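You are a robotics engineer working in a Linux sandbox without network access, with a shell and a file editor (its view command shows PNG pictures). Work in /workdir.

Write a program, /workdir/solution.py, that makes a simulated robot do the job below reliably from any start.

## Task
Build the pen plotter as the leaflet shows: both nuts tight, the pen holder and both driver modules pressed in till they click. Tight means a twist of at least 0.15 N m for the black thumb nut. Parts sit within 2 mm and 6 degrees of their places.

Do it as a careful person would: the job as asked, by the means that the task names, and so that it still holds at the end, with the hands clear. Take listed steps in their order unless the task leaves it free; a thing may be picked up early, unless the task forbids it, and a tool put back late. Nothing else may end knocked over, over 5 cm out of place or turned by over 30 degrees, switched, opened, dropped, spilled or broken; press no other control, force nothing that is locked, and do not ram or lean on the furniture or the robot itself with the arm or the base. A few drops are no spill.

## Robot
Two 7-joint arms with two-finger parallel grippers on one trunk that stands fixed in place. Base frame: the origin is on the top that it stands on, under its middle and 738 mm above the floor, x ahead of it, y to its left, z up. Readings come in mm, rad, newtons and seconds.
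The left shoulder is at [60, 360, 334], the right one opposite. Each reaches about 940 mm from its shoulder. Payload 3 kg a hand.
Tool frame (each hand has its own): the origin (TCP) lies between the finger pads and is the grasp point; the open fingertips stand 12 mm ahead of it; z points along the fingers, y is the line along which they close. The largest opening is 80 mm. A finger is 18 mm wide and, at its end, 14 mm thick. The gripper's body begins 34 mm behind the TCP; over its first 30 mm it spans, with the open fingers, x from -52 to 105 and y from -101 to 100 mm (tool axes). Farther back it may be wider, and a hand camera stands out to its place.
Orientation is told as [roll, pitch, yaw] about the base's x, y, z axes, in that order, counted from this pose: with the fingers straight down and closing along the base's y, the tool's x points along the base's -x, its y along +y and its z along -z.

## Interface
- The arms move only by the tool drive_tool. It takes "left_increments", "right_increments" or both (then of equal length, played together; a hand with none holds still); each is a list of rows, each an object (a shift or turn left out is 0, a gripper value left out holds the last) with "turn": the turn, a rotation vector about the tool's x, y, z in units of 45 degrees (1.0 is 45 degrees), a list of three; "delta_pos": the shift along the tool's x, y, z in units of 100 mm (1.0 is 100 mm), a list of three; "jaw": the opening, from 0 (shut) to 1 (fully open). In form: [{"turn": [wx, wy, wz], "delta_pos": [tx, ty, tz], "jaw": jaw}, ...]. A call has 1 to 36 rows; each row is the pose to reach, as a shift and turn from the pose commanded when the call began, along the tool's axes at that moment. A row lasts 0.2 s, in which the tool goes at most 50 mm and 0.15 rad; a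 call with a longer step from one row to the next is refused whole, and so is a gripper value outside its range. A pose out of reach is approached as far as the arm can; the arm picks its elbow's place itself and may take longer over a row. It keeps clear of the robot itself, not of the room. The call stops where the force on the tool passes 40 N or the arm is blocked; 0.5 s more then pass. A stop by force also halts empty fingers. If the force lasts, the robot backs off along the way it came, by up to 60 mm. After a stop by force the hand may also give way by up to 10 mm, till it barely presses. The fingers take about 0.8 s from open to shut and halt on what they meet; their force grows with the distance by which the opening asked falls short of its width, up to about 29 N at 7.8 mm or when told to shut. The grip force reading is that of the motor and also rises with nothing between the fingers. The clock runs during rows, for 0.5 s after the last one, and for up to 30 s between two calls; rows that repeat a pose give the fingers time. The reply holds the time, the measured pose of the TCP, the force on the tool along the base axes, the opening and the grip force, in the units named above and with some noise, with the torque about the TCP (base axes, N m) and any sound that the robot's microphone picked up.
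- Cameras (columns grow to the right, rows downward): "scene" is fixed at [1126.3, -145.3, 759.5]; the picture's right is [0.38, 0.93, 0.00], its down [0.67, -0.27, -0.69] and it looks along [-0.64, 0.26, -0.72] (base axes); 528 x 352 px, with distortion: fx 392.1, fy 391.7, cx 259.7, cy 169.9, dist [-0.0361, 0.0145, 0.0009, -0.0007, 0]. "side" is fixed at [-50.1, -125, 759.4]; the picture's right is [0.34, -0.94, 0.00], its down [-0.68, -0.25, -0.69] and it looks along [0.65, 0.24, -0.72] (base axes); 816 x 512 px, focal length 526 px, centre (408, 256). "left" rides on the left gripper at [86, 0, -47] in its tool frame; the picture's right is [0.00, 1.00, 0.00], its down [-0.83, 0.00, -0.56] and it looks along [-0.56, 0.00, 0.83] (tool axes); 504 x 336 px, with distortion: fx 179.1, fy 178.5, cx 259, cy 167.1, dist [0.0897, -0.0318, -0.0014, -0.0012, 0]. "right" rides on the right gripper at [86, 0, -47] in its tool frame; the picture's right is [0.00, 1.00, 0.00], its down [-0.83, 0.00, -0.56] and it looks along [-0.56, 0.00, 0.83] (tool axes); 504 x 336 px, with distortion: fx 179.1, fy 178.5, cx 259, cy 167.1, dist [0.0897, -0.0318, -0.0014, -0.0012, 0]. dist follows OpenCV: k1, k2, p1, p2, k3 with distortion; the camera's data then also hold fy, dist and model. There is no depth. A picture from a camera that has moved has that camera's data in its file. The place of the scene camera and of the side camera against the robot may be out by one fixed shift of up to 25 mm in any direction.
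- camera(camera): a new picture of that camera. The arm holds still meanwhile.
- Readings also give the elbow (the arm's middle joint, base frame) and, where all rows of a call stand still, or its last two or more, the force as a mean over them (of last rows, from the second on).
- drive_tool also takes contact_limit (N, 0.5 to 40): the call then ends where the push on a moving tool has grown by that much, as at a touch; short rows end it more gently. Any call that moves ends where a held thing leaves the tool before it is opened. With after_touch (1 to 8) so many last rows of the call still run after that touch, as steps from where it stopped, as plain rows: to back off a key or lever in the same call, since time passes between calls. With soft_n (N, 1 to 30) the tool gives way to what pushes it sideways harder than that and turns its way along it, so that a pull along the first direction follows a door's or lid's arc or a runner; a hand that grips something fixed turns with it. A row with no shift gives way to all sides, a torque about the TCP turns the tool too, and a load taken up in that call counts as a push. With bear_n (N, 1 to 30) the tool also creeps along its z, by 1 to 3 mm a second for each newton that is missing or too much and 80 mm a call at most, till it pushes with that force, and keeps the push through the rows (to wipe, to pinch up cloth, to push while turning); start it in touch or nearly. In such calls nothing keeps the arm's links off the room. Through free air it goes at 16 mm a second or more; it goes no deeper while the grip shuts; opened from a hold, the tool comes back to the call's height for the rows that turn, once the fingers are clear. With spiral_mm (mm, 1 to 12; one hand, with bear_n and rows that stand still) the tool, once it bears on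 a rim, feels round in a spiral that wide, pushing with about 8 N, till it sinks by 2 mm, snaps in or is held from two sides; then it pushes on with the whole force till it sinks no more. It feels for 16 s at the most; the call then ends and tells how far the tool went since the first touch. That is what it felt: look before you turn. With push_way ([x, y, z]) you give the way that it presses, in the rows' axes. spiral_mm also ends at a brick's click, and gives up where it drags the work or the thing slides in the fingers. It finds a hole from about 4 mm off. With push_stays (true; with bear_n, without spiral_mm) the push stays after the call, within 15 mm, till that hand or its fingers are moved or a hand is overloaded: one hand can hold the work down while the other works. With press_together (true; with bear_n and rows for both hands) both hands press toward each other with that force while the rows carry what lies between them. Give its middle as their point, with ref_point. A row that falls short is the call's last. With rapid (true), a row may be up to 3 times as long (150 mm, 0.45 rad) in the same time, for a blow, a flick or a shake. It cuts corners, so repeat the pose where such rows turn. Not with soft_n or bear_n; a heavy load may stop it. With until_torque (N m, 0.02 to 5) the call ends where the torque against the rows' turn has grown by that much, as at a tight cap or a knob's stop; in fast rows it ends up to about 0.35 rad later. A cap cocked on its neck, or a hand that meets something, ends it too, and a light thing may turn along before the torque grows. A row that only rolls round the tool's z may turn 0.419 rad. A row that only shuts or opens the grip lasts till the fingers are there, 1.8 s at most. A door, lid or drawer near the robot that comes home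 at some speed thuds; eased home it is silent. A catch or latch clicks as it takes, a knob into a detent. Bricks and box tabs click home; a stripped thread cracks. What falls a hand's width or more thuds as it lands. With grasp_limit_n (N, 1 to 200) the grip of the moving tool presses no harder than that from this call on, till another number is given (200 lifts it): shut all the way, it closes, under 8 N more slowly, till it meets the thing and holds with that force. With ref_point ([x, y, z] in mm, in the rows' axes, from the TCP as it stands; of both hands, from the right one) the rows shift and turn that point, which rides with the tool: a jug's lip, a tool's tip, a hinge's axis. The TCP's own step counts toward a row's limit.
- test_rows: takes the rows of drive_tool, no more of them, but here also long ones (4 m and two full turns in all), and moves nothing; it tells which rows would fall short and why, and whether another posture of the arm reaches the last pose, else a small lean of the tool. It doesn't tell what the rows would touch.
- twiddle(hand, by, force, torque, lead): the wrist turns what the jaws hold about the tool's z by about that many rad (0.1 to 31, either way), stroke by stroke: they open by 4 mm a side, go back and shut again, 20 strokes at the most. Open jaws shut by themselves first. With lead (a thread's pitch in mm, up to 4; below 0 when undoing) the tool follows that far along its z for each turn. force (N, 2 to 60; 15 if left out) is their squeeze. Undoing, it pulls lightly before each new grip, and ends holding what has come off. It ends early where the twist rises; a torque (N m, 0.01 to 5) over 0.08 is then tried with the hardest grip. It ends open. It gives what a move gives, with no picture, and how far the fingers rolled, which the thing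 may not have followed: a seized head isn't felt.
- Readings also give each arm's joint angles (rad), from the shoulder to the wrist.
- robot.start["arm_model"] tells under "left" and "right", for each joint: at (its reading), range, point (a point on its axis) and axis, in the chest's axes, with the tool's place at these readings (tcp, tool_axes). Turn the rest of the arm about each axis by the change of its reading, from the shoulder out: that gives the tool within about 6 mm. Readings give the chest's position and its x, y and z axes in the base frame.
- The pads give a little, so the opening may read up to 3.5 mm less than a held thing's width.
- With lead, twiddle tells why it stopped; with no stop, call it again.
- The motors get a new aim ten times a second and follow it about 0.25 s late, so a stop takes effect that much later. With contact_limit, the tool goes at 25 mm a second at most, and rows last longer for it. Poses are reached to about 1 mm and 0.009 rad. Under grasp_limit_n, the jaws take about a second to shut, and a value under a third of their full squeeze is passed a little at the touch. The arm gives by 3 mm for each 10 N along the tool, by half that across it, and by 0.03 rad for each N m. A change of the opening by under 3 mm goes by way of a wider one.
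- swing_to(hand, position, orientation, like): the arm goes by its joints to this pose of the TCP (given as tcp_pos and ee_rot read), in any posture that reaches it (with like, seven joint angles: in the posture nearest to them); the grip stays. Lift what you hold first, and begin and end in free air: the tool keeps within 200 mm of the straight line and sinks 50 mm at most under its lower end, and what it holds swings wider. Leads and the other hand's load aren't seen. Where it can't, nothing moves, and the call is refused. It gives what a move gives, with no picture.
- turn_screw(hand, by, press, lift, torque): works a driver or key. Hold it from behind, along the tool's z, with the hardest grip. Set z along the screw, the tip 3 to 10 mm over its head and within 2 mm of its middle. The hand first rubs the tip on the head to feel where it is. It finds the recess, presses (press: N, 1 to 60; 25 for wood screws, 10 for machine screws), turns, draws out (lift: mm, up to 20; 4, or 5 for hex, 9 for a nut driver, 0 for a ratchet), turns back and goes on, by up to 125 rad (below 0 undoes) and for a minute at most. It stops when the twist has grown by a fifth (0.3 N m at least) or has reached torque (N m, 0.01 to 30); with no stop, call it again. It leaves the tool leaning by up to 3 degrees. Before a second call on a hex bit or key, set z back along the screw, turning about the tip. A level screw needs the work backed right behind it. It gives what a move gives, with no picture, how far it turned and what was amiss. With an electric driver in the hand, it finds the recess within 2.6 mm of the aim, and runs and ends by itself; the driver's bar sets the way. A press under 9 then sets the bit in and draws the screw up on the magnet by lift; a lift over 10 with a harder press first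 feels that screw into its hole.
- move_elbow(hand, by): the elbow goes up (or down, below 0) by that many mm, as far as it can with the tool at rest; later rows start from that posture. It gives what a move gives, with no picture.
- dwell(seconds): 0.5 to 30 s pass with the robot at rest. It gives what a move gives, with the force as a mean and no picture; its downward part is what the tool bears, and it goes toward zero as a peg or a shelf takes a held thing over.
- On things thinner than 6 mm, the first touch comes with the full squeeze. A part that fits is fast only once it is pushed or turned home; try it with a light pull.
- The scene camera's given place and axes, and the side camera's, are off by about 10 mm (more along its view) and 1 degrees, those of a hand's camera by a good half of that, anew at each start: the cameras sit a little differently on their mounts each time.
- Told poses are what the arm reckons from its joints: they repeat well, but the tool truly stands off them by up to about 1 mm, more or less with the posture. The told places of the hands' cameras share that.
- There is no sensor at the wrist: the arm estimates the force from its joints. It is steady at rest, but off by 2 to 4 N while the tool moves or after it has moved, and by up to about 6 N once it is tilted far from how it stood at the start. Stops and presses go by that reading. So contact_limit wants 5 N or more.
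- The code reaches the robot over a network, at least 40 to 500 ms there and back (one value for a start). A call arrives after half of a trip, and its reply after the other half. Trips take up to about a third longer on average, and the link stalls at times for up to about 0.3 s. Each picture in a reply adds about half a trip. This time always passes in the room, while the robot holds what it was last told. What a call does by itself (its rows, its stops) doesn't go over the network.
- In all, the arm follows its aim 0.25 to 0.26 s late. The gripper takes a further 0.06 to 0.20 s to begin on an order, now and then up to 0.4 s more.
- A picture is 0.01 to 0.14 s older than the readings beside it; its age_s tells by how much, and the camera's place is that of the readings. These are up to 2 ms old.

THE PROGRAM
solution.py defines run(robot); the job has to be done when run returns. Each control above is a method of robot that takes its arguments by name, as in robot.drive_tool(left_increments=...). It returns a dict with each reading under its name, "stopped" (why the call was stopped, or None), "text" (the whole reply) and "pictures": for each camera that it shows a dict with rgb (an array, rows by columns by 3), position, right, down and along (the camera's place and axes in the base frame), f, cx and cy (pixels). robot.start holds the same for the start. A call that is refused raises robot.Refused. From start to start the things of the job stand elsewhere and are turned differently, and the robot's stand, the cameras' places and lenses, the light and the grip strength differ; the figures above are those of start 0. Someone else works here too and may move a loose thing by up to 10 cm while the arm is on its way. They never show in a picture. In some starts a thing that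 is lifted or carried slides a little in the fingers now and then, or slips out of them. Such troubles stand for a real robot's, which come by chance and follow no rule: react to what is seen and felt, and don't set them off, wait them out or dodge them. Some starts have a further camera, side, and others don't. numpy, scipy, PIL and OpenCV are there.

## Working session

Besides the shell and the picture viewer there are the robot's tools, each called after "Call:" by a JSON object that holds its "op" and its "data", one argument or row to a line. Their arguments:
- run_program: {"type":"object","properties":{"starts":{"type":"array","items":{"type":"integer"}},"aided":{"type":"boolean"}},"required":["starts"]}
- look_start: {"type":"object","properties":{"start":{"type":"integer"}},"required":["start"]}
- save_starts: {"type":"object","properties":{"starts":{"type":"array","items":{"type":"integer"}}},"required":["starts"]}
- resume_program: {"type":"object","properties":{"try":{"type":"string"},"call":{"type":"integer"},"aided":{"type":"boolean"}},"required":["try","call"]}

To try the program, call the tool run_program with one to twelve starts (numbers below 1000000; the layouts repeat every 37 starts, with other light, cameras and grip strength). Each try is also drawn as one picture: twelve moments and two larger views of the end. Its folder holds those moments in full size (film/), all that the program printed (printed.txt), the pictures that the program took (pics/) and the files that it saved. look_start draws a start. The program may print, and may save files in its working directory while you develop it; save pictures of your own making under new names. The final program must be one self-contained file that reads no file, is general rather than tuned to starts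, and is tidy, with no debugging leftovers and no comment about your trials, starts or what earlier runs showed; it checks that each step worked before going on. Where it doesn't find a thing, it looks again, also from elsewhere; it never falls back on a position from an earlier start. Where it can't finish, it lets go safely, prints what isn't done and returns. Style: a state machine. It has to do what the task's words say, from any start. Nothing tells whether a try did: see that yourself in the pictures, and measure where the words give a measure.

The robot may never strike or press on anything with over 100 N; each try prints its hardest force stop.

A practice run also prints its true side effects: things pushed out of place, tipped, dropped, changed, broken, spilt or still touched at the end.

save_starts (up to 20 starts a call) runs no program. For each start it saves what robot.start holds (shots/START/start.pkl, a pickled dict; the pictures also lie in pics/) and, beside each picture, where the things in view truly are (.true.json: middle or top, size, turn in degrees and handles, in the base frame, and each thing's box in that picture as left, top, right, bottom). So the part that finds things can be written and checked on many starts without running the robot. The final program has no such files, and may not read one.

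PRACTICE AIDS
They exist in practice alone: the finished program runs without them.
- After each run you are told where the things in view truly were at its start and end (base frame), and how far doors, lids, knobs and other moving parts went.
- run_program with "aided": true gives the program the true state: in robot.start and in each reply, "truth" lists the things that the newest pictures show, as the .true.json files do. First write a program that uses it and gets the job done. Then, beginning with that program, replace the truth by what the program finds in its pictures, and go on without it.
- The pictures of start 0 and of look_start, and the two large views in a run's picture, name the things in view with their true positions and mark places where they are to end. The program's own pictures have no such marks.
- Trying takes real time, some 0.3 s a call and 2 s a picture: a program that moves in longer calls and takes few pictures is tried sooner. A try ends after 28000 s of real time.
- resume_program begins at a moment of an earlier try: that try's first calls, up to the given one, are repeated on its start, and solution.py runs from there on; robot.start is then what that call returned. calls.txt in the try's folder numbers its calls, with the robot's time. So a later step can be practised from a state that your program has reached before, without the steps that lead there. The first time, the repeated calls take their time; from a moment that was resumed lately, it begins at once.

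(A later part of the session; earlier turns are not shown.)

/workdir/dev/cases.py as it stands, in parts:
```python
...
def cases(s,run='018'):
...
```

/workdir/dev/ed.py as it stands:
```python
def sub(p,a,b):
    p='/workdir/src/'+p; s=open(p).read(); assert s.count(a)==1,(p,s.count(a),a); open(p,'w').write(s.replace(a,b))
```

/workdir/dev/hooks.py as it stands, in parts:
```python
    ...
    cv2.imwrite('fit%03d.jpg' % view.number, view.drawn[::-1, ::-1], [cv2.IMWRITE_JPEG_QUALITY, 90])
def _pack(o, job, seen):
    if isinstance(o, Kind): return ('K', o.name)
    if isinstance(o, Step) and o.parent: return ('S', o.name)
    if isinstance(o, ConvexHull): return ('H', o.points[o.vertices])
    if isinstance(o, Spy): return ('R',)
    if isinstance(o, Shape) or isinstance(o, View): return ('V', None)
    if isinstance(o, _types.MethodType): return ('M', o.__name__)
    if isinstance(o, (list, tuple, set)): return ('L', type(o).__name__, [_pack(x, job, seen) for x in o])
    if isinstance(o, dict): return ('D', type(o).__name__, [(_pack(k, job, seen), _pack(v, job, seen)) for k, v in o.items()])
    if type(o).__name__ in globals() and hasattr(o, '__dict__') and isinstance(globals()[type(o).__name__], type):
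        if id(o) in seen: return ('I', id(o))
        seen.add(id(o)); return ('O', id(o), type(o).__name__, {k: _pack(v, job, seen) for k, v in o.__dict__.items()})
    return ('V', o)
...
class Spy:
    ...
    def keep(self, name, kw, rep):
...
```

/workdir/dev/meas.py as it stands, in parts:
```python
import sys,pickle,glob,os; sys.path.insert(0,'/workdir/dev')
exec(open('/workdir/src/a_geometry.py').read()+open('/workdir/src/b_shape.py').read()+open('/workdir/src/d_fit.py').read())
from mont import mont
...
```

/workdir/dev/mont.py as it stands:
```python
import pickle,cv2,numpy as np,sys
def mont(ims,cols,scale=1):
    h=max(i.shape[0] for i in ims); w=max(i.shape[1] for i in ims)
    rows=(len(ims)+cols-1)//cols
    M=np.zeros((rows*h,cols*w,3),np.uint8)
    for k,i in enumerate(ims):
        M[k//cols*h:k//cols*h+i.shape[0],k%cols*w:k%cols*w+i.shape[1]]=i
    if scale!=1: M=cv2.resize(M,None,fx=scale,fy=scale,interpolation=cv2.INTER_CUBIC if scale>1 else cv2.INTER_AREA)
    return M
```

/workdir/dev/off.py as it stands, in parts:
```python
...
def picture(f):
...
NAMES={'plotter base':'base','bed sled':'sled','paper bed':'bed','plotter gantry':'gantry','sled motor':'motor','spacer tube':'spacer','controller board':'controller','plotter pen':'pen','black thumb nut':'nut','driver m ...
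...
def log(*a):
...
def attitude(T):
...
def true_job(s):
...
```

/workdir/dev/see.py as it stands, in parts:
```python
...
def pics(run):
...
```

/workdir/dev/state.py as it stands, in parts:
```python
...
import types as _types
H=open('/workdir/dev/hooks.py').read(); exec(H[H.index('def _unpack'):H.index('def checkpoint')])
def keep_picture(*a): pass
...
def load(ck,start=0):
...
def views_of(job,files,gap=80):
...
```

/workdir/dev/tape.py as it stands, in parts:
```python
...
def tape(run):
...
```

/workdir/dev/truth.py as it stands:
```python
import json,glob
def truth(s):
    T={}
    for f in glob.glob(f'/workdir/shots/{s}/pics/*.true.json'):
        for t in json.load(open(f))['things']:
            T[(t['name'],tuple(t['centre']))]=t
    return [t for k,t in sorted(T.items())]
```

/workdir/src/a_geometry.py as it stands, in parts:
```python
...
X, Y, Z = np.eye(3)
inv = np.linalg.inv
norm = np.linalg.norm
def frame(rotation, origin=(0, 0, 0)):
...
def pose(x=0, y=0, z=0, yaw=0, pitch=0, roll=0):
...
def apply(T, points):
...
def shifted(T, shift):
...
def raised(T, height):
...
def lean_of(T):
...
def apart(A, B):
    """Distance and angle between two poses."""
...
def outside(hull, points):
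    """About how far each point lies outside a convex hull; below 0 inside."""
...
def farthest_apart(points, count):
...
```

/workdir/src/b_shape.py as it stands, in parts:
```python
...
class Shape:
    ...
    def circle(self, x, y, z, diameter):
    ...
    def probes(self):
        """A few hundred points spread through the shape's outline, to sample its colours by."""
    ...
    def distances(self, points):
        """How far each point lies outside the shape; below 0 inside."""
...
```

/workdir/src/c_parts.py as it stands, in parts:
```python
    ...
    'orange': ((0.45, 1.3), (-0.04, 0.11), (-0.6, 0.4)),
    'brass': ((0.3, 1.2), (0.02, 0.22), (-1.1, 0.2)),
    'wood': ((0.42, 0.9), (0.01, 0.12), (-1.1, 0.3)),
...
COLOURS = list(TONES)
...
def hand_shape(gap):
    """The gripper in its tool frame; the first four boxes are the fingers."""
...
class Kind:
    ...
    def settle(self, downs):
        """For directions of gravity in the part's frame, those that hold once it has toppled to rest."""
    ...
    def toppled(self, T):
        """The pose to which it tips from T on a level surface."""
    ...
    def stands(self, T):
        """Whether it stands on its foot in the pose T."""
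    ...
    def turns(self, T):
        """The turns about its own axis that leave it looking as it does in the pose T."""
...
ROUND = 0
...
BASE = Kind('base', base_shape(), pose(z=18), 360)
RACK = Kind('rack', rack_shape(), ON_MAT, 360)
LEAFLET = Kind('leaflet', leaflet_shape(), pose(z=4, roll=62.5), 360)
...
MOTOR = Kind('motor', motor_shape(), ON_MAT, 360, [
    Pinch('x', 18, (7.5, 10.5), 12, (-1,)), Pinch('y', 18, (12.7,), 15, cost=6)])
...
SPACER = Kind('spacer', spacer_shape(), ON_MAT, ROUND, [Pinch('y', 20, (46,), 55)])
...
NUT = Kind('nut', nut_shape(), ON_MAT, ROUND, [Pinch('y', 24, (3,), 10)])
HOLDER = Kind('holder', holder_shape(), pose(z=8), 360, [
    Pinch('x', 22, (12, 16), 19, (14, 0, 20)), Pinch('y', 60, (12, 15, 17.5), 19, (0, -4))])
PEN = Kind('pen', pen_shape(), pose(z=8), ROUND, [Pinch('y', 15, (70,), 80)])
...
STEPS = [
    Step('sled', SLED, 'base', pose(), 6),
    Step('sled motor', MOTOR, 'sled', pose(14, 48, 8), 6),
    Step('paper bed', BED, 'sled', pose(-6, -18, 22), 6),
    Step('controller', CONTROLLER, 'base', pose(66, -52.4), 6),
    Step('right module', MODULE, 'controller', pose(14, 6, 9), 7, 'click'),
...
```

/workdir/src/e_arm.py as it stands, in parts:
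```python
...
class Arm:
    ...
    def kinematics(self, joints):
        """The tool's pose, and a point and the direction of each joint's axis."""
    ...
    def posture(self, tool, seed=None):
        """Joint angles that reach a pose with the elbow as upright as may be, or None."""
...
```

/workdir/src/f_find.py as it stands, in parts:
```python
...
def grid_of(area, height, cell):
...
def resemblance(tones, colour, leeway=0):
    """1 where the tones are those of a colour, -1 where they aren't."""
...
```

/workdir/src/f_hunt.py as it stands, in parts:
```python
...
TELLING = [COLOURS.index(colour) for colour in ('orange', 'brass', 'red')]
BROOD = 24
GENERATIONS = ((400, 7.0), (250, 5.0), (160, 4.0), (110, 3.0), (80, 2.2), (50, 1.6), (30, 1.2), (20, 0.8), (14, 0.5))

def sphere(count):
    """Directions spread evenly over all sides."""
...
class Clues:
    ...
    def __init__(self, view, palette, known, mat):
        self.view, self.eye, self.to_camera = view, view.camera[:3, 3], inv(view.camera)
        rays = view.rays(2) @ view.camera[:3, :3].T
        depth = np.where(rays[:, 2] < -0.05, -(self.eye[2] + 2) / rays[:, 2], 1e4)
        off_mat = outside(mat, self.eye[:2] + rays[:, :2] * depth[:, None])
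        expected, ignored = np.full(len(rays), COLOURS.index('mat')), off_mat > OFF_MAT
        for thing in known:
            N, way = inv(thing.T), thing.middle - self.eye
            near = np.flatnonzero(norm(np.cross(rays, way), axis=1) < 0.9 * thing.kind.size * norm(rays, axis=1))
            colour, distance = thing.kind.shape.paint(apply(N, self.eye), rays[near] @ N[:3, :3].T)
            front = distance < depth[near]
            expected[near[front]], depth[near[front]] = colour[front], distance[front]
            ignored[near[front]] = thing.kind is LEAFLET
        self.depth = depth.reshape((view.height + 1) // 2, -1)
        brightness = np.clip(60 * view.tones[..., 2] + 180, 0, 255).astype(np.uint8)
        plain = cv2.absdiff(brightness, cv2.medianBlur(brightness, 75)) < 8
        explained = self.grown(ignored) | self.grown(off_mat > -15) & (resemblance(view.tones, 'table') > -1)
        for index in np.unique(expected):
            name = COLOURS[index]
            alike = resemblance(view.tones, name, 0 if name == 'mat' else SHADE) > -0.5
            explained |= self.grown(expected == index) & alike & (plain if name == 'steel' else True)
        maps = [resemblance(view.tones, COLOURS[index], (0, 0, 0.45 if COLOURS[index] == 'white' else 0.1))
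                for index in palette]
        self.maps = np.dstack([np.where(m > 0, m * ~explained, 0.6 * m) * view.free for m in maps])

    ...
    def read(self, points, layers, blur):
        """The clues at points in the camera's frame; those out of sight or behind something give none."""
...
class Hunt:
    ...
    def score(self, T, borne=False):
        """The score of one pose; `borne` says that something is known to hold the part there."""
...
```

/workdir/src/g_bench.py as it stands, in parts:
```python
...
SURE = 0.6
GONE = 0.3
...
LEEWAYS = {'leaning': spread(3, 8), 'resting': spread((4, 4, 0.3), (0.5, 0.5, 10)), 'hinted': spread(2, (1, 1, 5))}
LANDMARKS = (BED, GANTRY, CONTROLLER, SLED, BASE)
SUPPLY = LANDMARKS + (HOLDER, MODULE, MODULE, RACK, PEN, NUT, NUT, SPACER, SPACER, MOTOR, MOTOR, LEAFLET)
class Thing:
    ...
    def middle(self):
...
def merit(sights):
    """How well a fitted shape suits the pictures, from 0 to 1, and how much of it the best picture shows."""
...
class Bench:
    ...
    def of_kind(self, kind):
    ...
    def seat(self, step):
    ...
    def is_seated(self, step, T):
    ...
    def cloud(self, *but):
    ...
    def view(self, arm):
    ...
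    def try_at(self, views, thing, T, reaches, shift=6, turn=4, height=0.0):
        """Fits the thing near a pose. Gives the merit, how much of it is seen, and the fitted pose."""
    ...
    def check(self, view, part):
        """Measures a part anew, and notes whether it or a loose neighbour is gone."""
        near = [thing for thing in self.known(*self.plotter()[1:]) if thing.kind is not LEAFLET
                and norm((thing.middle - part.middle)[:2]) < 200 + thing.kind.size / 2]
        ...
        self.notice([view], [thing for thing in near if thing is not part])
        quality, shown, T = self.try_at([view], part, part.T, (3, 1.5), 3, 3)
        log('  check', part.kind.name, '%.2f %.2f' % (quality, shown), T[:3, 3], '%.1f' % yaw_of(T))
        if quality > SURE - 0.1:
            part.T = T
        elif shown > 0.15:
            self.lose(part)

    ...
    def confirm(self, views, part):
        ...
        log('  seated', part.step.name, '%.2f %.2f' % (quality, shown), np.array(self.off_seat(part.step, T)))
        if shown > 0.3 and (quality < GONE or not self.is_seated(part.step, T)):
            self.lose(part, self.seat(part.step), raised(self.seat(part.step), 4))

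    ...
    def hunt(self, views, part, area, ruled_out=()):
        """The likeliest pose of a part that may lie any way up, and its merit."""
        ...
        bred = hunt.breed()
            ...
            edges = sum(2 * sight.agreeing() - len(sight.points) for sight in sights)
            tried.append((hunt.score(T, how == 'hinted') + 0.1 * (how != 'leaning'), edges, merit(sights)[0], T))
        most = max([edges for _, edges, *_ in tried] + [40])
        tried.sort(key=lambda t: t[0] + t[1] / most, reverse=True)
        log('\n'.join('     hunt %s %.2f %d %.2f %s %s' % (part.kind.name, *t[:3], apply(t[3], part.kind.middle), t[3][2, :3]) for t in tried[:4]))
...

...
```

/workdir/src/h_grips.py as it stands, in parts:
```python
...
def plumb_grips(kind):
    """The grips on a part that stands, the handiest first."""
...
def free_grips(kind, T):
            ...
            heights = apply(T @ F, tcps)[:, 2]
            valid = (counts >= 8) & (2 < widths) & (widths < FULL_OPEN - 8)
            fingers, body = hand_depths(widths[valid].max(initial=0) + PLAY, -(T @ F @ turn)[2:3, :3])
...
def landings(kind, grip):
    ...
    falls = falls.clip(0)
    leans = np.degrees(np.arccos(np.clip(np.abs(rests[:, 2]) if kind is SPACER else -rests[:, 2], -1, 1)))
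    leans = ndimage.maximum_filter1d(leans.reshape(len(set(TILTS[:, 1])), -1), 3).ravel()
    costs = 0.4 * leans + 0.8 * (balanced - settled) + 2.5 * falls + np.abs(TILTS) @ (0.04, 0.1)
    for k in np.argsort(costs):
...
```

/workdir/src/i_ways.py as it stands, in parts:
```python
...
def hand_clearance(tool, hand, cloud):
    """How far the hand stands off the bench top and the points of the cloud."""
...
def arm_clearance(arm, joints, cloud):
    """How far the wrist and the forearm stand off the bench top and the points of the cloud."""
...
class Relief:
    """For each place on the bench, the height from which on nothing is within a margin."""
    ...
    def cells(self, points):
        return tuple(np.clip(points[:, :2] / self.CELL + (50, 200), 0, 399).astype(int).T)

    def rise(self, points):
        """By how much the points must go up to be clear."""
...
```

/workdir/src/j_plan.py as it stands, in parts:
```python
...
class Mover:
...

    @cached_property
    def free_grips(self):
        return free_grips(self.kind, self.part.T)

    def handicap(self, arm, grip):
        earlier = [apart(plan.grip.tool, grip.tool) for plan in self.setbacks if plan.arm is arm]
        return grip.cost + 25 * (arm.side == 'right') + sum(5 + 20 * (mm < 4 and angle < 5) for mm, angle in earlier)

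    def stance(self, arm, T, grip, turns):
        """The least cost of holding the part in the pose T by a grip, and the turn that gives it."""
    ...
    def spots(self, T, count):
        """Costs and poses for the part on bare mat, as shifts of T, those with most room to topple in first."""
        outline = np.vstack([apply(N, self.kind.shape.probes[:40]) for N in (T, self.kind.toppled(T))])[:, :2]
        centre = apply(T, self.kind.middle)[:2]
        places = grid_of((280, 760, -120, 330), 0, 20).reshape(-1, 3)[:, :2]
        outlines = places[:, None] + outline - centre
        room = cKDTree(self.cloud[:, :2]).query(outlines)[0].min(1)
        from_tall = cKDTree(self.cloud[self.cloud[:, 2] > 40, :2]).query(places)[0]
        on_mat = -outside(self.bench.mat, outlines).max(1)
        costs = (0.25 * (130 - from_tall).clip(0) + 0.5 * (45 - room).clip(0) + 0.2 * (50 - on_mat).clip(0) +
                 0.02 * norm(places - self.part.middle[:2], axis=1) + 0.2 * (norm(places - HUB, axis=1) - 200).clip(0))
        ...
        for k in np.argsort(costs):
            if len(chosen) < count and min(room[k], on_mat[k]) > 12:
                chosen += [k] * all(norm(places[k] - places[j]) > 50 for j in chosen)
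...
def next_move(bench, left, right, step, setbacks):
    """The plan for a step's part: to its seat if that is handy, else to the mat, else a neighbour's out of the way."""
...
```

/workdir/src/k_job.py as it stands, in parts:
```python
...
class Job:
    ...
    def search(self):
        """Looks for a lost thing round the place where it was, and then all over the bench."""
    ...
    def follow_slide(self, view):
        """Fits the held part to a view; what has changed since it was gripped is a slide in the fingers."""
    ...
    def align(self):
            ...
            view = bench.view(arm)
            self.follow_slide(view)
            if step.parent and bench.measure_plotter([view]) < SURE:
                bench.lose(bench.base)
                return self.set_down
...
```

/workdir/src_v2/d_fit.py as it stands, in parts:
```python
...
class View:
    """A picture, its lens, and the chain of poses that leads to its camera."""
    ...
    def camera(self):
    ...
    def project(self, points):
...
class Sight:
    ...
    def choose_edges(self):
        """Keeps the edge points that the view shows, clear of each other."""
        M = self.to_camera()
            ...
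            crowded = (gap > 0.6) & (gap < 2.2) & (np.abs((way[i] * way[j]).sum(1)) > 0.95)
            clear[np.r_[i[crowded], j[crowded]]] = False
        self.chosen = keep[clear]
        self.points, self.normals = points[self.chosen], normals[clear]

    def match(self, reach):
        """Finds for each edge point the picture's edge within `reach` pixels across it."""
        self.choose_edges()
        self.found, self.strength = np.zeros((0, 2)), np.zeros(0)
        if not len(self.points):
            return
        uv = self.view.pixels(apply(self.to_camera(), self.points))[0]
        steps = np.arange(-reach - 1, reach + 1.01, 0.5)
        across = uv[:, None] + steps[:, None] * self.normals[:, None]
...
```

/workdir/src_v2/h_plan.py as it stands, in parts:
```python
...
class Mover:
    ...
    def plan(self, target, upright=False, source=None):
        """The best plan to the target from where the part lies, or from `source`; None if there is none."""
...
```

```bash
cd /workdir/dev; python3 - <<'E'
from ed import sub
# brass
sub('c_parts.py',"'brass': ((0.3, 1.2), (0.02, 0.22), (-1.1, 0.2)),","'brass': ((0.2, 1.2), (0, 0.22), (-1.0, 0.2)),")
sub('f_hunt.py',"BROOD = 24\n","CLUE_LEEWAYS = {'white': (0, 0, 0.45), 'brass': (-0.1, -0.02, 0.2)}\nBROOD = 24\n")
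sub('f_hunt.py',"""        maps = [resemblance(view.tones, COLOURS[index], (0, 0, 0.45 if COLOURS[index] == 'white' else 0.1))
                for index in palette]
""","""        maps = [resemblance(view.tones, COLOURS[k], CLUE_LEEWAYS.get(COLOURS[k], (0, 0, 0.1))) for k in palette]
""")
# outline edges
sub('d_fit.py',"""            clear[np.r_[i[crowded], j[crowded]]] = False
        self.chosen = keep[clear]
        self.points, self.normals = points[self.chosen], normals[clear]
""","""            clear[np.r_[i[crowded], j[crowded]]] = False
            if clear.mean() < 0.4:
                clear |= self.on_outline(M, points[keep], normals)
        self.points, self.normals = points[keep[clear]], normals[clear]

    def on_outline(self, M, points, normals):
        \"\"\"Which edge points have nothing of the shape on one of their sides, as seen from the camera.\"\"\"
        seen = apply(M, points)
        aside = np.c_[0.5 * normals * seen[:, 2:] / self.view.focal, np.zeros(len(seen))]
        depths = [self.shape.depths(inv(M)[:3, 3], (seen + side * aside) @ M[:3, :3]).min(0) for side in (-1, 1)]
        return np.isinf(depths).any(0)
""")
sub('d_fit.py','"""Keeps the edge points that the view shows, clear of each other."""','"""Keeps the edge points that the view shows clear of each other, and the outline if few are left."""')
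sub('g_bench.py',"""            tried.append((hunt.score(T, how == 'hinted') + 0.1 * (how != 'leaning'), edges, merit(sights)[0], T))
""","""            tried.append((hunt.score(T, how == 'hinted') + 0.1 * (how != 'leaning'), edges, merit(sights)[0], T))
            keep_tried(hunt, how, tried[-1])
""")
E
grep -n "chosen" ../src/d_fit.py ../src/g_bench.py ../dev/hooks.py; cat >> off.py <<'E'
TRIED=[]
def keep_tried(hunt,how,t):
    T=t[3]; P=apply(T,hunt.kind.cloud); prop=min([th.kind.shape.distances(apply(inv(th.T),P)).min() for th in hunt.known if th.kind is not LEAFLET]+[99])
    TRIED.append(dict(how=how,score=t[0]-0.1*(how!='leaning'),edges=t[1],q=t[2],T=T,prop=prop,low=P[:,2].min()))
E
python3 - <<'E'
s=open('hooks.py').read()
s=s.replace("def _pack(","def keep_tried(*a): pass\ndef _pack(",1); open('hooks.py','w').write(s)
E
cat > h4.py <<'E'
# collects hunt hypotheses for ranking tests
from state import *
from cases import cases
from see import pics
import re
def fix(J):
    for t in J.bench.things:
        for k,v in dict(hints=[],upset=False,searches=0,fastened=False).items(): t.__dict__.setdefault(k,v)
        t.hints=t.hints or []
    return J
def old(s):
    out=[]; C=cases(s); J=fix(load(glob.glob(C[0]['dir']+'/ck/*')[0])); B=J.bench
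    for c in C:
        th=B.things[c['index']]; th.lost=True; th.hints=[]
        if not c['near']: continue
        t=c['true']; x,y,_=t['centre']
        TRIED.clear(); T,q=B.hunt(views_of(J,c['near']),th,(x-50,x+50,y-50,y+50))
        out.append(dict(name='%d/%d %s'%(s,c['calls'][0],th.kind.name),kind=th.kind.name,true=t,tried=list(TRIED)))
        key='/tmp/h_%d_%d.pkl'%(s,c['calls'][0])
        th.T=pickle.load(open(key,'rb')) if os.path.exists(key) else T; th.lost=False
    return out
def new(run,only=None):
    d=glob.glob('/workdir/runs/'+run)[0]; P=pics(d); tp=tape(run); out=[]; L=open(d+'/log.txt').read().split('\n'); n=0; first=None; off=len(tp)-1-max(int(m) for m in re.findall(r'#(\d+) ','\n'.join(L)))
    for l in L:
        m=re.match(r' *#(\d+) ',l)
        if m: n=int(m.group(1))
        if l.startswith('== search'): ck=n
        if l.startswith('     hunt '):
            if first is None: first=n
        if l.startswith('  hunted'):
            kind=l.split()[1]; near=[k for k in sorted(P) if first<k<=n]; first=None
            if only and n not in only: continue
            J=load(d+'/ck/%03d_search.pkl'%ck); B=J.bench; th=next(t for t in B.things if t.lost and t.kind.name==kind and t.searches<3)
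            for t in B.things:
                if t.kind is BASE: t.lost=False
            mid=np.array(re.search(r'\[(.*?)\]',l).group(1).split(),float)
            TT=[t for k in near for t in tp[k+off][2].get('truth',[]) if NAMES.get(t['name'])==kind]
            if not TT: continue
            t=min(TT,key=lambda t:norm(np.array(t['centre'])-mid)); x,y,_=t['centre']
            if norm(np.array(t['centre'])-mid)>50: continue
            TRIED.clear(); B.hunt(views_of(J,[P[k] for k in near]),th,(x-40,x+40,y-40,y+40))
            out.append(dict(name='%s/%d %s'%(run,n,kind),kind=kind,true=t,tried=list(TRIED)))
    return out
if __name__=='__main__':
  for a in sys.argv[1:]:
    pickle.dump(old(int(a)) if a.isdigit() else new(a),open('/tmp/tried_%s.pkl'%a,'wb')); print(a,flush=True)
E
export OMP_NUM_THREADS=1 OPENBLAS_NUM_THREADS=1; (timeout 560 python3 h4.py 4 7 11 2>&1 | tail -n 5) & timeout 560 python3 h4.py 019_start5 019_start1 2>&1 | tail -n 5; wait
```

```text
4
7
11
019_start5
019_start1
```

```bash
cd /workdir/dev; ls -la /tmp/tried_*; cat > h5.py <<'E'
from off import *
CASES=[c for f in sorted(glob.glob('/tmp/tried_*.pkl')) for c in pickle.load(open(f,'rb'))]
K={k.name:k for k in SUPPLY}
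def right(c,t):
    k=K[c['kind']]; T=t['T']; P=apply(T,k.cloud); tr=c['true']; lean=lean_of(T)
    if k.name=='spacer': lean=min(lean,180-lean); tl=min(tr['tilt'],180-tr['tilt'])
    else: tl=tr['tilt']
    return norm(apply(T,k.middle)-tr['centre'])<3.2 and abs(lean-tl)<(3.5 if tl<1 else 6)
def judge(f,verbose=False):
    ok=0; bad=[]
    for c in CASES:
        tr=c['tried']; bs=max(max(t['score'] for t in tr),0.2); most=max([t['edges'] for t in tr]+[40])
        b=max(tr,key=lambda t:f(t,bs,most))
        if right(c,b): ok+=1
        elif any(right(c,t) for t in tr):
            bad.append(c['name'])
            if verbose:
                g=max((t for t in tr if right(c,t)),key=lambda t:f(t,bs,most))
                print(c['name'],c['true']['tilt'],*['| %s s%.2f e%d q%.2f prop%.1f lean%.0f d%.1f'%(t['how'][:4],t['score'],t['edges'],t['q'],t['prop'],lean_of(t['T']),norm(apply(t['T'],K[c['kind']].middle)-c['true']['centre'])) for t in (b,g)])
    return ok,len(bad)
print(len(CASES),'no right hypothesis:',[(c['name'],c['true']['tilt']) for c in CASES if not any(right(c,t) for t in c['tried'])])
print('old',judge(lambda t,bs,m:t['score']+0.1*(t['how']!='leaning')+t['edges']/m))
for wq,we,pr,pp in itertools.product((0.5,1,2),(0.3,0.5,1),(0.1,0.2),(0.2,)):
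    print(wq,we,pr,pp,judge(lambda t,bs,m:t['score']/bs+wq*t['q']+we*t['edges']/m-(t['how']=='leaning')*(pr+pp*(t['prop']>3))),end='; ')
print()
judge(lambda t,bs,m:t['score']/bs+t['q']+0.5*t['edges']/m-(t['how']=='leaning')*(0.1+0.2*(t['prop']>3)),True)
E
export OMP_NUM_THREADS=1 OPENBLAS_NUM_THREADS=1; python3 h5.py
```

```text
-rw-r--r-- 1 agent agent 180644 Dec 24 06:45 /tmp/tried_019_start1.pkl
-rw-r--r-- 1 agent agent 171614 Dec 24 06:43 /tmp/tried_019_start5.pkl
-rw-r--r-- 1 agent agent  80322 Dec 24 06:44 /tmp/tried_11.pkl
-rw-r--r-- 1 agent agent  76321 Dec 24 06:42 /tmp/tried_4.pkl
-rw-r--r-- 1 agent agent  87441 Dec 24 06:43 /tmp/tried_7.pkl
79 no right hypothesis: [('019_start1/408 module', 4), ('019_start1/427 module', 4), ('019_start1/459 module', 0), ('019_start1/482 module', 0), ('019_start1/501 module', 0), ('019_start1/523 module', 0), ('019_start1/548 module', 7), ('019_start1/572 module', 7), ('019_start1/592 module', 7), ('019_start1/612 module', 0), ('019_start1/630 module', 0), ('019_start1/652 module', 1), ('019_start1/672 module', 0), ('019_start1/693 module', 1), ('019_start1/715 module', 1), ('019_start1/739 module', 0), ('019_start1/773 module', 1), ('11/253 motor', 0), ('4/260 motor', 18), ('7/269 motor', 0)]
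old (58, 1)
0.5 0.3 0.1 0.2 (59, 0); 0.5 0.3 0.2 0.2 (59, 0); 0.5 0.5 0.1 0.2 (59, 0); 0.5 0.5 0.2 0.2 (59, 0); 0.5 1 0.1 0.2 (59, 0); 0.5 1 0.2 0.2 (59, 0); 1 0.3 0.1 0.2 (59, 0); 1 0.3 0.2 0.2 (59, 0); 1 0.5 0.1 0.2 (59, 0); 1 0.5 0.2 0.2 (59, 0); 1 1 0.1 0.2 (59, 0); 1 1 0.2 0.2 (59, 0); 2 0.3 0.1 0.2 (59, 0); 2 0.3 0.2 0.2 (59, 0); 2 0.5 0.1 0.2 (59, 0); 2 0.5 0.2 0.2 (59, 0); 2 1 0.1 0.2 (59, 0); 2 1 0.2 0.2 (59, 0); 
```

```bash
cd /workdir/dev; cat >> h5.py <<'E'
for pr in (0.1,0.15,0.2,0.3): print(pr,judge(lambda t,bs,m:t['score']/bs+t['q']+0.5*t['edges']/m-(t['how']=='leaning')*pr,True))
for c in CASES:
    if c['kind']=='motor' and not any(right(c,t) for t in c['tried']):
        tr=c['tried']; bs=max(max(t['score'] for t in tr),0.2); m=max([t['edges'] for t in tr]+[40]); t=max(tr,key=lambda t:t['score']/bs+t['q']+0.5*t['edges']/m-(t['how']=='leaning')*.2)
        print(c['name'],c['true'],t['how'],t['score'],t['q'],apply(t['T'],MOTOR.middle),lean_of(t['T']))
E
python3 h5.py | tail -n 12 | cut -c1-330
```

```text
79 no right hypothesis: [('019_start1/408 module', 4), ('019_start1/427 module', 4), ('019_start1/459 module', 0), ('019_start1/482 module', 0), ('019_start1/501 module', 0), ('019_start1/523 module', 0), ('019_start1/548 module', 7), ('019_start1/572 module', 7), ('019_start1/592 module', 7), ('019_start1/612 module', 0), ('019
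old (58, 1)
0.5 0.3 0.1 0.2 (59, 0); 0.5 0.3 0.2 0.2 (59, 0); 0.5 0.5 0.1 0.2 (59, 0); 0.5 0.5 0.2 0.2 (59, 0); 0.5 1 0.1 0.2 (59, 0); 0.5 1 0.2 0.2 (59, 0); 1 0.3 0.1 0.2 (59, 0); 1 0.3 0.2 0.2 (59, 0); 1 0.5 0.1 0.2 (59, 0); 1 0.5 0.2 0.2 (59, 0); 1 1 0.1 0.2 (59, 0); 1 1 0.2 0.2 (59, 0); 2 0.3 0.1 0.2 (59, 0); 2 0.3 0.2 0.2 (59, 0); 2 0.
019_start5/49 motor 0 | lean s0.95 e410 q0.97 prop67.7 lean5 d3.2 | rest s0.92 e342 q0.97 prop69.0 lean0 d1.3
0.1 (58, 1)
0.15 (59, 0)
0.2 (59, 0)
0.3 (59, 0)
11/253 motor {'name': 'sled motor', 'centre': [316.0, 34.0, 11.0], 'size': [18.0, 68.0, 18.0], 'yaw': 133.0, 'tilt': 0, 'foot_top_z': [2.0, 20.0]} leaning 0.8811589186393504 0.7320754716981132 [302.81  24.23  22.25] 19.70054311711348
4/260 motor {'name': 'sled motor', 'centre': [325.0, 13.0, 13.0], 'size': [18.0, 68.0, 18.0], 'yaw': 8.0, 'tilt': 18, 'foot_top_z': [-6.0, 33.0]} leaning 0.5158573975763922 0.3688212927756654 [332.62  -3.3   13.75] 79.91760803716497
7/269 motor {'name': 'sled motor', 'centre': [294.0, 44.0, 11.0], 'size': [18.0, 68.0, 18.0], 'yaw': -168.0, 'tilt': 0, 'foot_top_z': [2.0, 20.0]} leaning 0.38982711926282015 0.5681159420289855 [284.03  26.51  26.09] 150.16223721409855
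```

```bash
cd /workdir/dev; python3 - <<'E'
from ed import sub
# ranking of hunted poses
sub('g_bench.py',"""            tried.append((hunt.score(T, how == 'hinted') + 0.1 * (how != 'leaning'), edges, merit(sights)[0], T))
            keep_tried(hunt, how, tried[-1])
        most = max([edges for _, edges, *_ in tried] + [40])
        tried.sort(key=lambda t: t[0] + t[1] / most, reverse=True)
        log('\\n'.join('     hunt %s %.2f %d %.2f %s %s' % (part.kind.name, *t[:3], apply(t[3], part.kind.middle), t[3][2, :3]) for t in tried[:4]))
        _, _, quality, T = tried[0]
""","""            tried.append((hunt.score(T, how == 'hinted'), edges, merit(sights)[0], ODDS[how], T))
        scales = np.max([t[:2] for t in tried] + [(0.2, 40)], 0) * (1, 2)
        tried.sort(key=lambda t: (t[:2] / scales).sum() + t[2] + t[3], reverse=True)
        log('\\n'.join('     hunt %s %.2f %d %.2f %.1f %s %s' % (part.kind.name, *t[:4], apply(t[4], part.kind.middle), t[4][2, :3]) for t in tried[:3]))
        _, _, quality, _, T = tried[0]
""")
sub('g_bench.py',"LANDMARKS =","ODDS = {'leaning': 0, 'resting': 0.2, 'hinted': 0.3}\nLANDMARKS =")
# confirm
sub('g_bench.py',"(quality < GONE or not self.is_seated(part.step, T))","(quality < GONE or not part.fastened and not self.is_seated(part.step, T))")
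# check with more starts
sub('g_bench.py',"""        quality, shown, T = self.try_at([view], part, part.T, (3, 1.5), 3, 3)
        log('  check'""","""        quality, shown, T = self.try_at([view], part, part.T, (3, 1.5), 3, 3)
        for x, y in ((0, 0), (4, 0), (-4, 0), (0, 4), (0, -4)) if quality < SURE + 0.1 else ():
            other = self.try_at([view], part, shifted(part.T, (x, y, 0)), (6, 3, 1.5), 3, 6)
            if other[0] > max(SURE, quality + 0.1):
                quality, shown, T = other
        log('  check'""")
# load hides the plotter
sub('k_job.py',"""            self.follow_slide(view)
""","""            self.follow_slide(view)
            view.blockers.append((step.kind.shape, view.hand + [self.hold_seen]))
""")
# spots by distance maps
sub('i_ways.py','''    def rise(self, points):''','''    def room(self, height):
        """For each place, its distance from the nearest one that is higher than `height`."""
        return ndimage.distance_transform_edt(self.heights <= height, self.CELL)

    def rise(self, points):''')
sub('i_ways.py',"return tuple(np.clip(points[:, :2] / self.CELL + (50, 200), 0, 399).astype(int).T)","return tuple(np.moveaxis(np.clip(points[..., :2] / self.CELL + (50, 200), 0, 399).astype(int), -1, 0))")
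sub('j_plan.py','''        outline = np.vstack([apply(N, self.kind.shape.probes[:40]) for N in (T, self.kind.toppled(T))])[:, :2]
        centre = apply(T, self.kind.middle)[:2]
        places = grid_of((280, 760, -120, 330), 0, 20).reshape(-1, 3)[:, :2]
        outlines = places[:, None] + outline - centre
        room = cKDTree(self.cloud[:, :2]).query(outlines)[0].min(1)
        from_tall = cKDTree(self.cloud[self.cloud[:, 2] > 40, :2]).query(places)[0]
        on_mat = -outside(self.bench.mat, outlines).max(1)
''','''        relief, from_any, from_tall = self.room
        outline = np.vstack([apply(N, self.kind.cloud) for N in (T, self.kind.toppled(T))])[:, :2]
        centre = apply(T, self.kind.middle)[:2]
        places = grid_of((280, 760, -120, 330), 0, 20).reshape(-1, 3)[:, :2]
        room = from_any[relief.cells(places[:, None] + np.unique(np.round((outline - centre) / 8), axis=0) * 8)].min(1)
        from_tall = from_tall[relief.cells(places)]
        on_mat = -outside(self.bench.mat, places[:, None] + farthest_apart(outline, 8) - centre).max(1)
''')
sub('j_plan.py',"min(room[k], on_mat[k]) > 12:","min(room[k] - 6, on_mat[k]) > 12:")
sub('j_plan.py','''    def handicap(self, arm, grip):
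        earlier = [apart(plan.grip.tool, grip.tool) for plan in self.setbacks if plan.arm is arm]
''','''    @cached_property
    def room(self):
        relief = Relief(self.cloud, 0)
        return relief, relief.room(0), relief.room(40)

    def handicap(self, arm, grip):
        earlier = [apart(plan.grip.tool, grip.tool) for plan in self.setbacks
                   if plan.arm is arm and plan.grip.plumb == grip.plumb]
''')
sub('h_grips.py',"valid = (counts >= 8)","valid = (counts >= 5)")
sub('h_grips.py',"costs = 0.4 * leans + 0.8","costs = 25 * (leans > 10) + 0.3 * leans + 0.8")
E
cat > rt.py <<'E'
from off import *
def rests(kind):
    D=kind.settle(sphere(600)); out=[]
    for d in D:
        for o in out:
            if o[0]@d>0.995 or kind.symmetry==ROUND and abs(o[0][2]-d[2])<0.05 or kind.symmetry==180 and o[0]@(d*(-1,-1,1))>0.995: o[1]+=1; break
        else: out.append([d,1])
    return [(d,n/6) for d,n in sorted(out,key=lambda o:-o[1]) if n>=12]
def lying(kind,d,x,y,yaw):
    T=pose(yaw=yaw)@frame(Rotation.align_vectors([-Z],[d])[0].as_matrix()); T=shifted(T,np.r_[x,y,0]-apply(T,kind.middle))
    return raised(T,2-apply(T,kind.corners)[:,2].min())
def scene(s,kind):
    J=true_job(s); B=J.bench
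    for step in STEPS:
        part=next(t for t in B.of_kind(step.kind) if not t.step)
        if step.kind is kind: return J,B,part,step
        part.T=B.seat(step); part.step=step
if __name__=='__main__':
  rng=np.random.default_rng(int(os.environ.get('SEED',0)))
  for name in sys.argv[1:]:
    kind=next(k for k in SUPPLY if k.name==name)
    for d,share in rests(kind):
        s=int(rng.integers(37)); J,B,part,step=scene(s,kind); tree=cKDTree(B.cloud(part)[:,:2])
        while True:
            part.T=lying(kind,d,rng.uniform(280,800),rng.uniform(-70,250),rng.uniform(0,360))
            if tree.query(apply(part.T,kind.cloud)[:,:2])[0].min()>10: break
        if kind.stands(part.T): continue
        line='%s %.0f%% s%d %s %s:'%(name,share,s,d,part.middle[:2].round())
        for n in range(5):
            t0=time.time(); p=next_move(B,J.left,J.right,step,[])
            if p is None: line+=' NONE(%.0fs)'%(time.time()-t0); break
            src=p.part.T@pose(yaw=p.source_turn)@p.grip.tool; dst=B.seat(p.step)@pose(yaw=p.target_turn)@p.grip.tool
            a=lambda T:''.join(attitude(T).split()[-2:])
            line+=' [%s%s %s c%.0f w%.0f %s>%s'%('R-'*(p.arm.side=='right'),p.part.kind.name[:3]*(p.part is not part),p.step.name[:4],p.cost,p.grip.width,a(src),a(dst))
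            if p.step is step: line+=' %.0fs]'%(time.time()-t0); break
            S=p.step.seat; fall=apply(S,p.part.kind.corners)[:,2].min()-2; p.part.T=raised(p.part.kind.toppled(S),-fall)
            line+=' %.0f~%.0f f%.0f %.0fs]'%(lean_of(S),lean_of(p.part.T),fall,time.time()-t0)
            if p.part is part and kind.stands(part.T): break
        print(line,flush=True)
E
export OMP_NUM_THREADS=1 OPENBLAS_NUM_THREADS=1; (timeout 550 python3 rt.py module nut spacer pen holder > /tmp/rt1.txt 2>&1) & timeout 550 python3 rt.py motor bed controller sled gantry > /tmp/rt2.txt 2>&1; wait; cat /tmp/rt1.txt /tmp/rt2.txt
```

```text
module 32% s31 [ 0. -1.  0.] [704. -69.]: [ land c4 w14 p55r0>p-25r-0 10~0 f-0 1s]
module 20% s23 [-0.   -0.88 -0.48] [729. 103.]: [ land c8 w20 p-0r0>p50r0 11~0 f-0 1s]
module 16% s17 [-0.96 -0.    0.29] [295. -30.]: [ land c9 w15 p55r-0>p-25r0 27~0 f-0 2s]
module 10% s15 [ 0.92 -0.   -0.38] [350. 161.]: [ land c6 w13 p15r-0>p55r0 28~0 f-0 1s]
module 9% s13 [-0. -0.  1.] [743.   3.]: [ land c61 w20 p-15r-0>p25r-0 140~90 f-0 1s] [ land c35 w20 p45r0>p-35r-0 10~0 f10 1s]
module 7% s11 [1. 0. 0.] [324. 196.]: [ land c52 w15 p-15r0>p15r0 60~68 f-0 4s] [ land c5 w15 p-25r0>p15r0 28~0 f0 2s]
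nut 35% s8 [ 0.88  0.47 -0.  ] [358.  74.]: [ land c10 w24 p-25r-0>p35r0 30~0 f0 2s]
nut 29% s26 [-0.  0.  1.] [307.  59.]: [ land c58 w24 p45r-0>p-25r0 110~90 f0 3s] [ land c6 w24 p30r-0>p-30r-0 30~0 f-0 2s]
nut 26% s8 [ 0.67  0.13 -0.73] [327. 116.]: [ land c5 w24 p-25r0>p10r0 8~0 f0 2s]
spacer 96% s24 [ 0.99 -0.13  0.  ] [335. 131.]: [ land c9 w20 p-15r-0>p65r0 10~0 f-0 1s]
spacer 2% s15 [-0.  0.  1.] [776.  90.]: [ land c6 w20 p-0r0>p0r10 170~180 f0 4s] [ land c4 w20 p0r0>p-0r10 170~180 f-0 4s] [ land c3 w20 p-0r-0>p-0r10 170~180 f-0 4s] [ land c4 w20 p0r-0>p-0r10 170~180 f-0 4s] [ land c3 w20 p-0r-0>p0r10 170~180 f-0 4s]
pen 100% s24 [ 0.19 -0.98 -0.05] [288. 206.]: [ pen c16 w15 p45r0>p-42r0 7s]
holder 29% s35 [-0. -0.  1.] [778. -22.]: [ land c59 w22 p-15r0>p70r0 95~90 f-0 1s] [ land c33 w22 p55r0>p-25r-0 10~12 f-0 2s]
holder 24% s13 [ 1. -0.  0.] [301. 164.]: [ land c37 w60 p45r0>p-20r-0 25~12 f0 2s]
holder 23% s32 [-1. -0. -0.] [295. 160.]: [ land c57 w14 p-15r0>p-15r0 90~90 f0 2s] [ land c37 w60 p45r0>p-20r-0 25~12 f0 2s]
holder 3% s28 [-0.  1. -0.] [415.   7.]: [ land c43 w22 p-15r0>p55r-0 20~12 f-0 2s]
holder 2% s8 [ 0. -1.  0.] [345.  22.]: [ land c40 w22 p-35r-0>p35r-10 22~12 f0 3s]
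motor 22% s31 [0. 0. 1.] [297. 163.]: [ land c64 w17 p-25r-0>p35r-0 120~90 f0 4s] [ land c11 w3 p45r-0>p-30r0 15~0 f0 2s]
motor 22% s23 [ 1. -0. -0.] [729. 103.]: [ land c12 w17 p-25r0>p50r0 15~0 f-0 1s]
motor 22% s17 [-1.  0.  0.] [295. -30.]: [ land c12 w17 p45r0>p-10r-0 35~0 f0 2s]
motor 13% s13 [-0.  1. -0.] [324. 196.]: [ land c13 w3 p-35r0>p45r0 10~0 f0 4s]
bed 43% s32 [-0. -0.  1.] [340. 163.]: [ land c72 w58 p-25r0>p65r0 90~90 f5 2s] [ land c13 w58 p-35r-0>p35r0 20~0 f-0 2s]
bed 7% s7 [-1. -0. -0.] [783. -65.]: [ land c17 w58 p-25r0>p45r0 20~0 f0 2s]
bed 7% s3 [ 0. -1.  0.] [778. -22.]: [ land c29 w58 p15r0>p55r-0 50~0 f-0 3s]
controller 24% s33 [0. 0. 1.] [314. 199.]: [ land c60 w42 p-25r0>p70r0 85~90 f0 3s] [ land c12 w42 p55r-0>p-25r-0 10~0 f-0 2s]
controller 19% s34 [ 0.   -0.31  0.95] [742.   2.]: [ land c60 w58 p-0r0>p70r-0 92~90 f-0 1s] [ land c14 w58 p-35r-0>p35r0 20~0 f0 2s]
controller 5% s28 [ 0.  1. -0.] [721. -23.]: [ land c14 w58 p45r0>p-20r-0 25~0 f0 2s]
controller 5% s10 [ 0. -1.  0.] [753. -56.]: [ land c14 w58 p-35r0>p10r-0 45~0 f0 2s]
controller 3% s29 [ 1. -0. -0.] [711. -67.]: [ land c17 w42 p-25r0>p45r0 20~0 f-0 4s]
controller 3% s15 [-1. -0. -0.] [321. 139.]: [ land c10 w42 p55r0>p-25r-0 10~0 f0 2s]
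sled 41% s25 [ 0.37 -0.    0.93] [375. 238.]: [R- land c64 w56 p0r-22>p95r-0 85~90 f0 1s] [ land c23 w56 p-25r-0>p50r0 15~0 f0 4s]
sled 8% s23 [-0.89 -0.    0.45] [492. -70.]: [ land c31 w8 p-0r-27>p0r20 70~0 f-0 3s]
sled 4% s17 [-1. -0. -0.] [658.  20.]: [ land c23 w40 p45r0>p-35r-0 10~0 f0 4s]
sled 4% s36 [ 1. -0. -0.] [546. -62.]: [ land c13 w40 p-25r0>p60r0 5~0 f0 2s]
gantry 16% s25 [-0. -0.  1.] [351.  30.]: [ land c62 w36 p55r-0>p-85r-0 40~0 f0 2s]
gantry 15% s25 [0.   0.24 0.97] [413. -47.]: [ land c67 w36 p45r-14>p-90r-40 57~0 f-0 2s]
gantry 12% s6 [ 0.  1. -0.] [379. 242.]: [ land c21 w10 p-15r-0>p-15r-20 70~0 f0 2s]
gantry 8% s21 [ 0. -1.  0.] [771. -18.]: [ land c21 w10 p0r-0>p-0r-20 70~0 f0 2s]
gantry 8% s0 [ 0.   -0.89  0.45] [768. -40.]: [ land c19 w10 p15r-27>p15r20 70~0 f0 1s]
```

```bash
cd /workdir/dev; python3 - <<'E'
from ed import sub
sub('h_grips.py',"""    leans = np.degrees(np.arccos(np.clip(np.abs(rests[:, 2]) if kind is SPACER else -rests[:, 2], -1, 1)))
""","""    upright = rests @ kind.settle(-Z[None])[0]
    leans = np.degrees(np.arccos(np.clip(np.abs(upright) if kind is SPACER else upright, -1, 1)))
""")
E
cat > t1.py <<'E'
from rt import *
J,B,part,step=scene(18,NUT); A=J.left
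part=max(B.of_kind(NUT),key=lambda t:t.T[0,3]); print(part.T[:3,3],B.of_kind(PEN)[0].T[:3,3],B.of_kind(HOLDER)[0].T[:3,3],B.of_kind(RACK)[0].T[:3,3]); cloud=B.cloud(part)
for g in plumb_grips(NUT):
    for turn in NUT.turns(part.T):
        tool=part.T@pose(yaw=turn)@g.tool; j=A.posture(tool)
        if j is not None:
            up=A.posture(raised(tool,100),j)
            print(attitude(tool),'hand %.0f arm %.0f'%(hand_clearance(tool,hand_shape(g.opening),cloud),arm_clearance(A,j,cloud)),up is not None,j)
E
python3 t1.py
```

```text
[906. 130.   2.] [750. 187.   8.] [698. 195.   8.] [718.63 161.66   2.  ]
[901. 133.  20.] h150 p34 r0 hand 3 arm -11 True [ 0.16  1.42  0.19  0.78  0.05  0.39 -3.57]
[901. 131.  20.] h165 p34 r0 hand 3 arm -12 True [ 0.27  1.4  -0.    0.82 -0.    0.33 -3.13]
[900. 130.  20.] h180 p34 r0 hand 3 arm -7 True [ 0.27  1.42 -0.01  0.76 -0.36  0.41 -2.58]
[901. 129.  20.] h-165 p34 r0 hand 3 arm 9 True [ 0.35  1.53 -0.15  0.53 -0.34  0.62 -2.27]
[900. 134.  20.] h150 p42 r0 hand 3 arm -19 False [ 0.06  1.42  0.37  0.91 -0.12  0.17 -3.57]
[899. 130.  20.] h180 p42 r0 hand 3 arm -15 True [ 0.24  1.39 -0.01  0.85 -0.71  0.24 -2.26]
[899. 128.  20.] h-165 p42 r0 hand 3 arm -1 True [ 0.29  1.42 -0.01  0.74 -0.84  0.47 -1.92]
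```

```bash
cd /workdir/dev; cat > t1.py <<'E'
from off import *
J=true_job(0); ims=[]
for cam in ('scene','side'):
    v=View(picture('/workdir/start0/pics/000_%s.png'%cam)); sc=2 if cam=='scene' else 1.3
    im=cv2.resize(cv2.imread('/workdir/shots/0/pics/000_%s.png'%cam),None,fx=sc,fy=sc,interpolation=cv2.INTER_CUBIC)
    for A in (J.left,J.right):
        tool,P,_=A.kinematics(A.joints); C=[apply(tool,(0,0,-175)),apply(tool,(0,0,-240)),P[5],P[3]]
        if cam=='scene': print(apply(inv(tool),P[3:]))
        for a,b in zip(C,C[1:]):
            for s in np.linspace(0,1,int(norm(b-a)/70)+2):
                p=a+s*(b-a); c=apply(inv(v.camera),p); uv,_=v.project(p[None])
                if c[2]>100: cv2.circle(im,tuple((uv[0]*sc).astype(int)),int(60*v.focal[0]/c[2]*sc),(0,255,255),1)
    ims.append(im)
cv2.imwrite('../v/see.png',mont(ims,2))
E
python3 t1.py
```

```text
[[ 438.94  -89.93 -364.05]
 [  86.26  -17.63 -207.01]
 [  86.26  -17.63 -207.01]
 [  -0.01    0.02 -100.  ]]
[[ 393.21 -246.15 -320.87]
 [  74.66  -46.6  -207.01]
 [  74.66  -46.6  -207.01]
 [   0.      0.03 -100.  ]]
```

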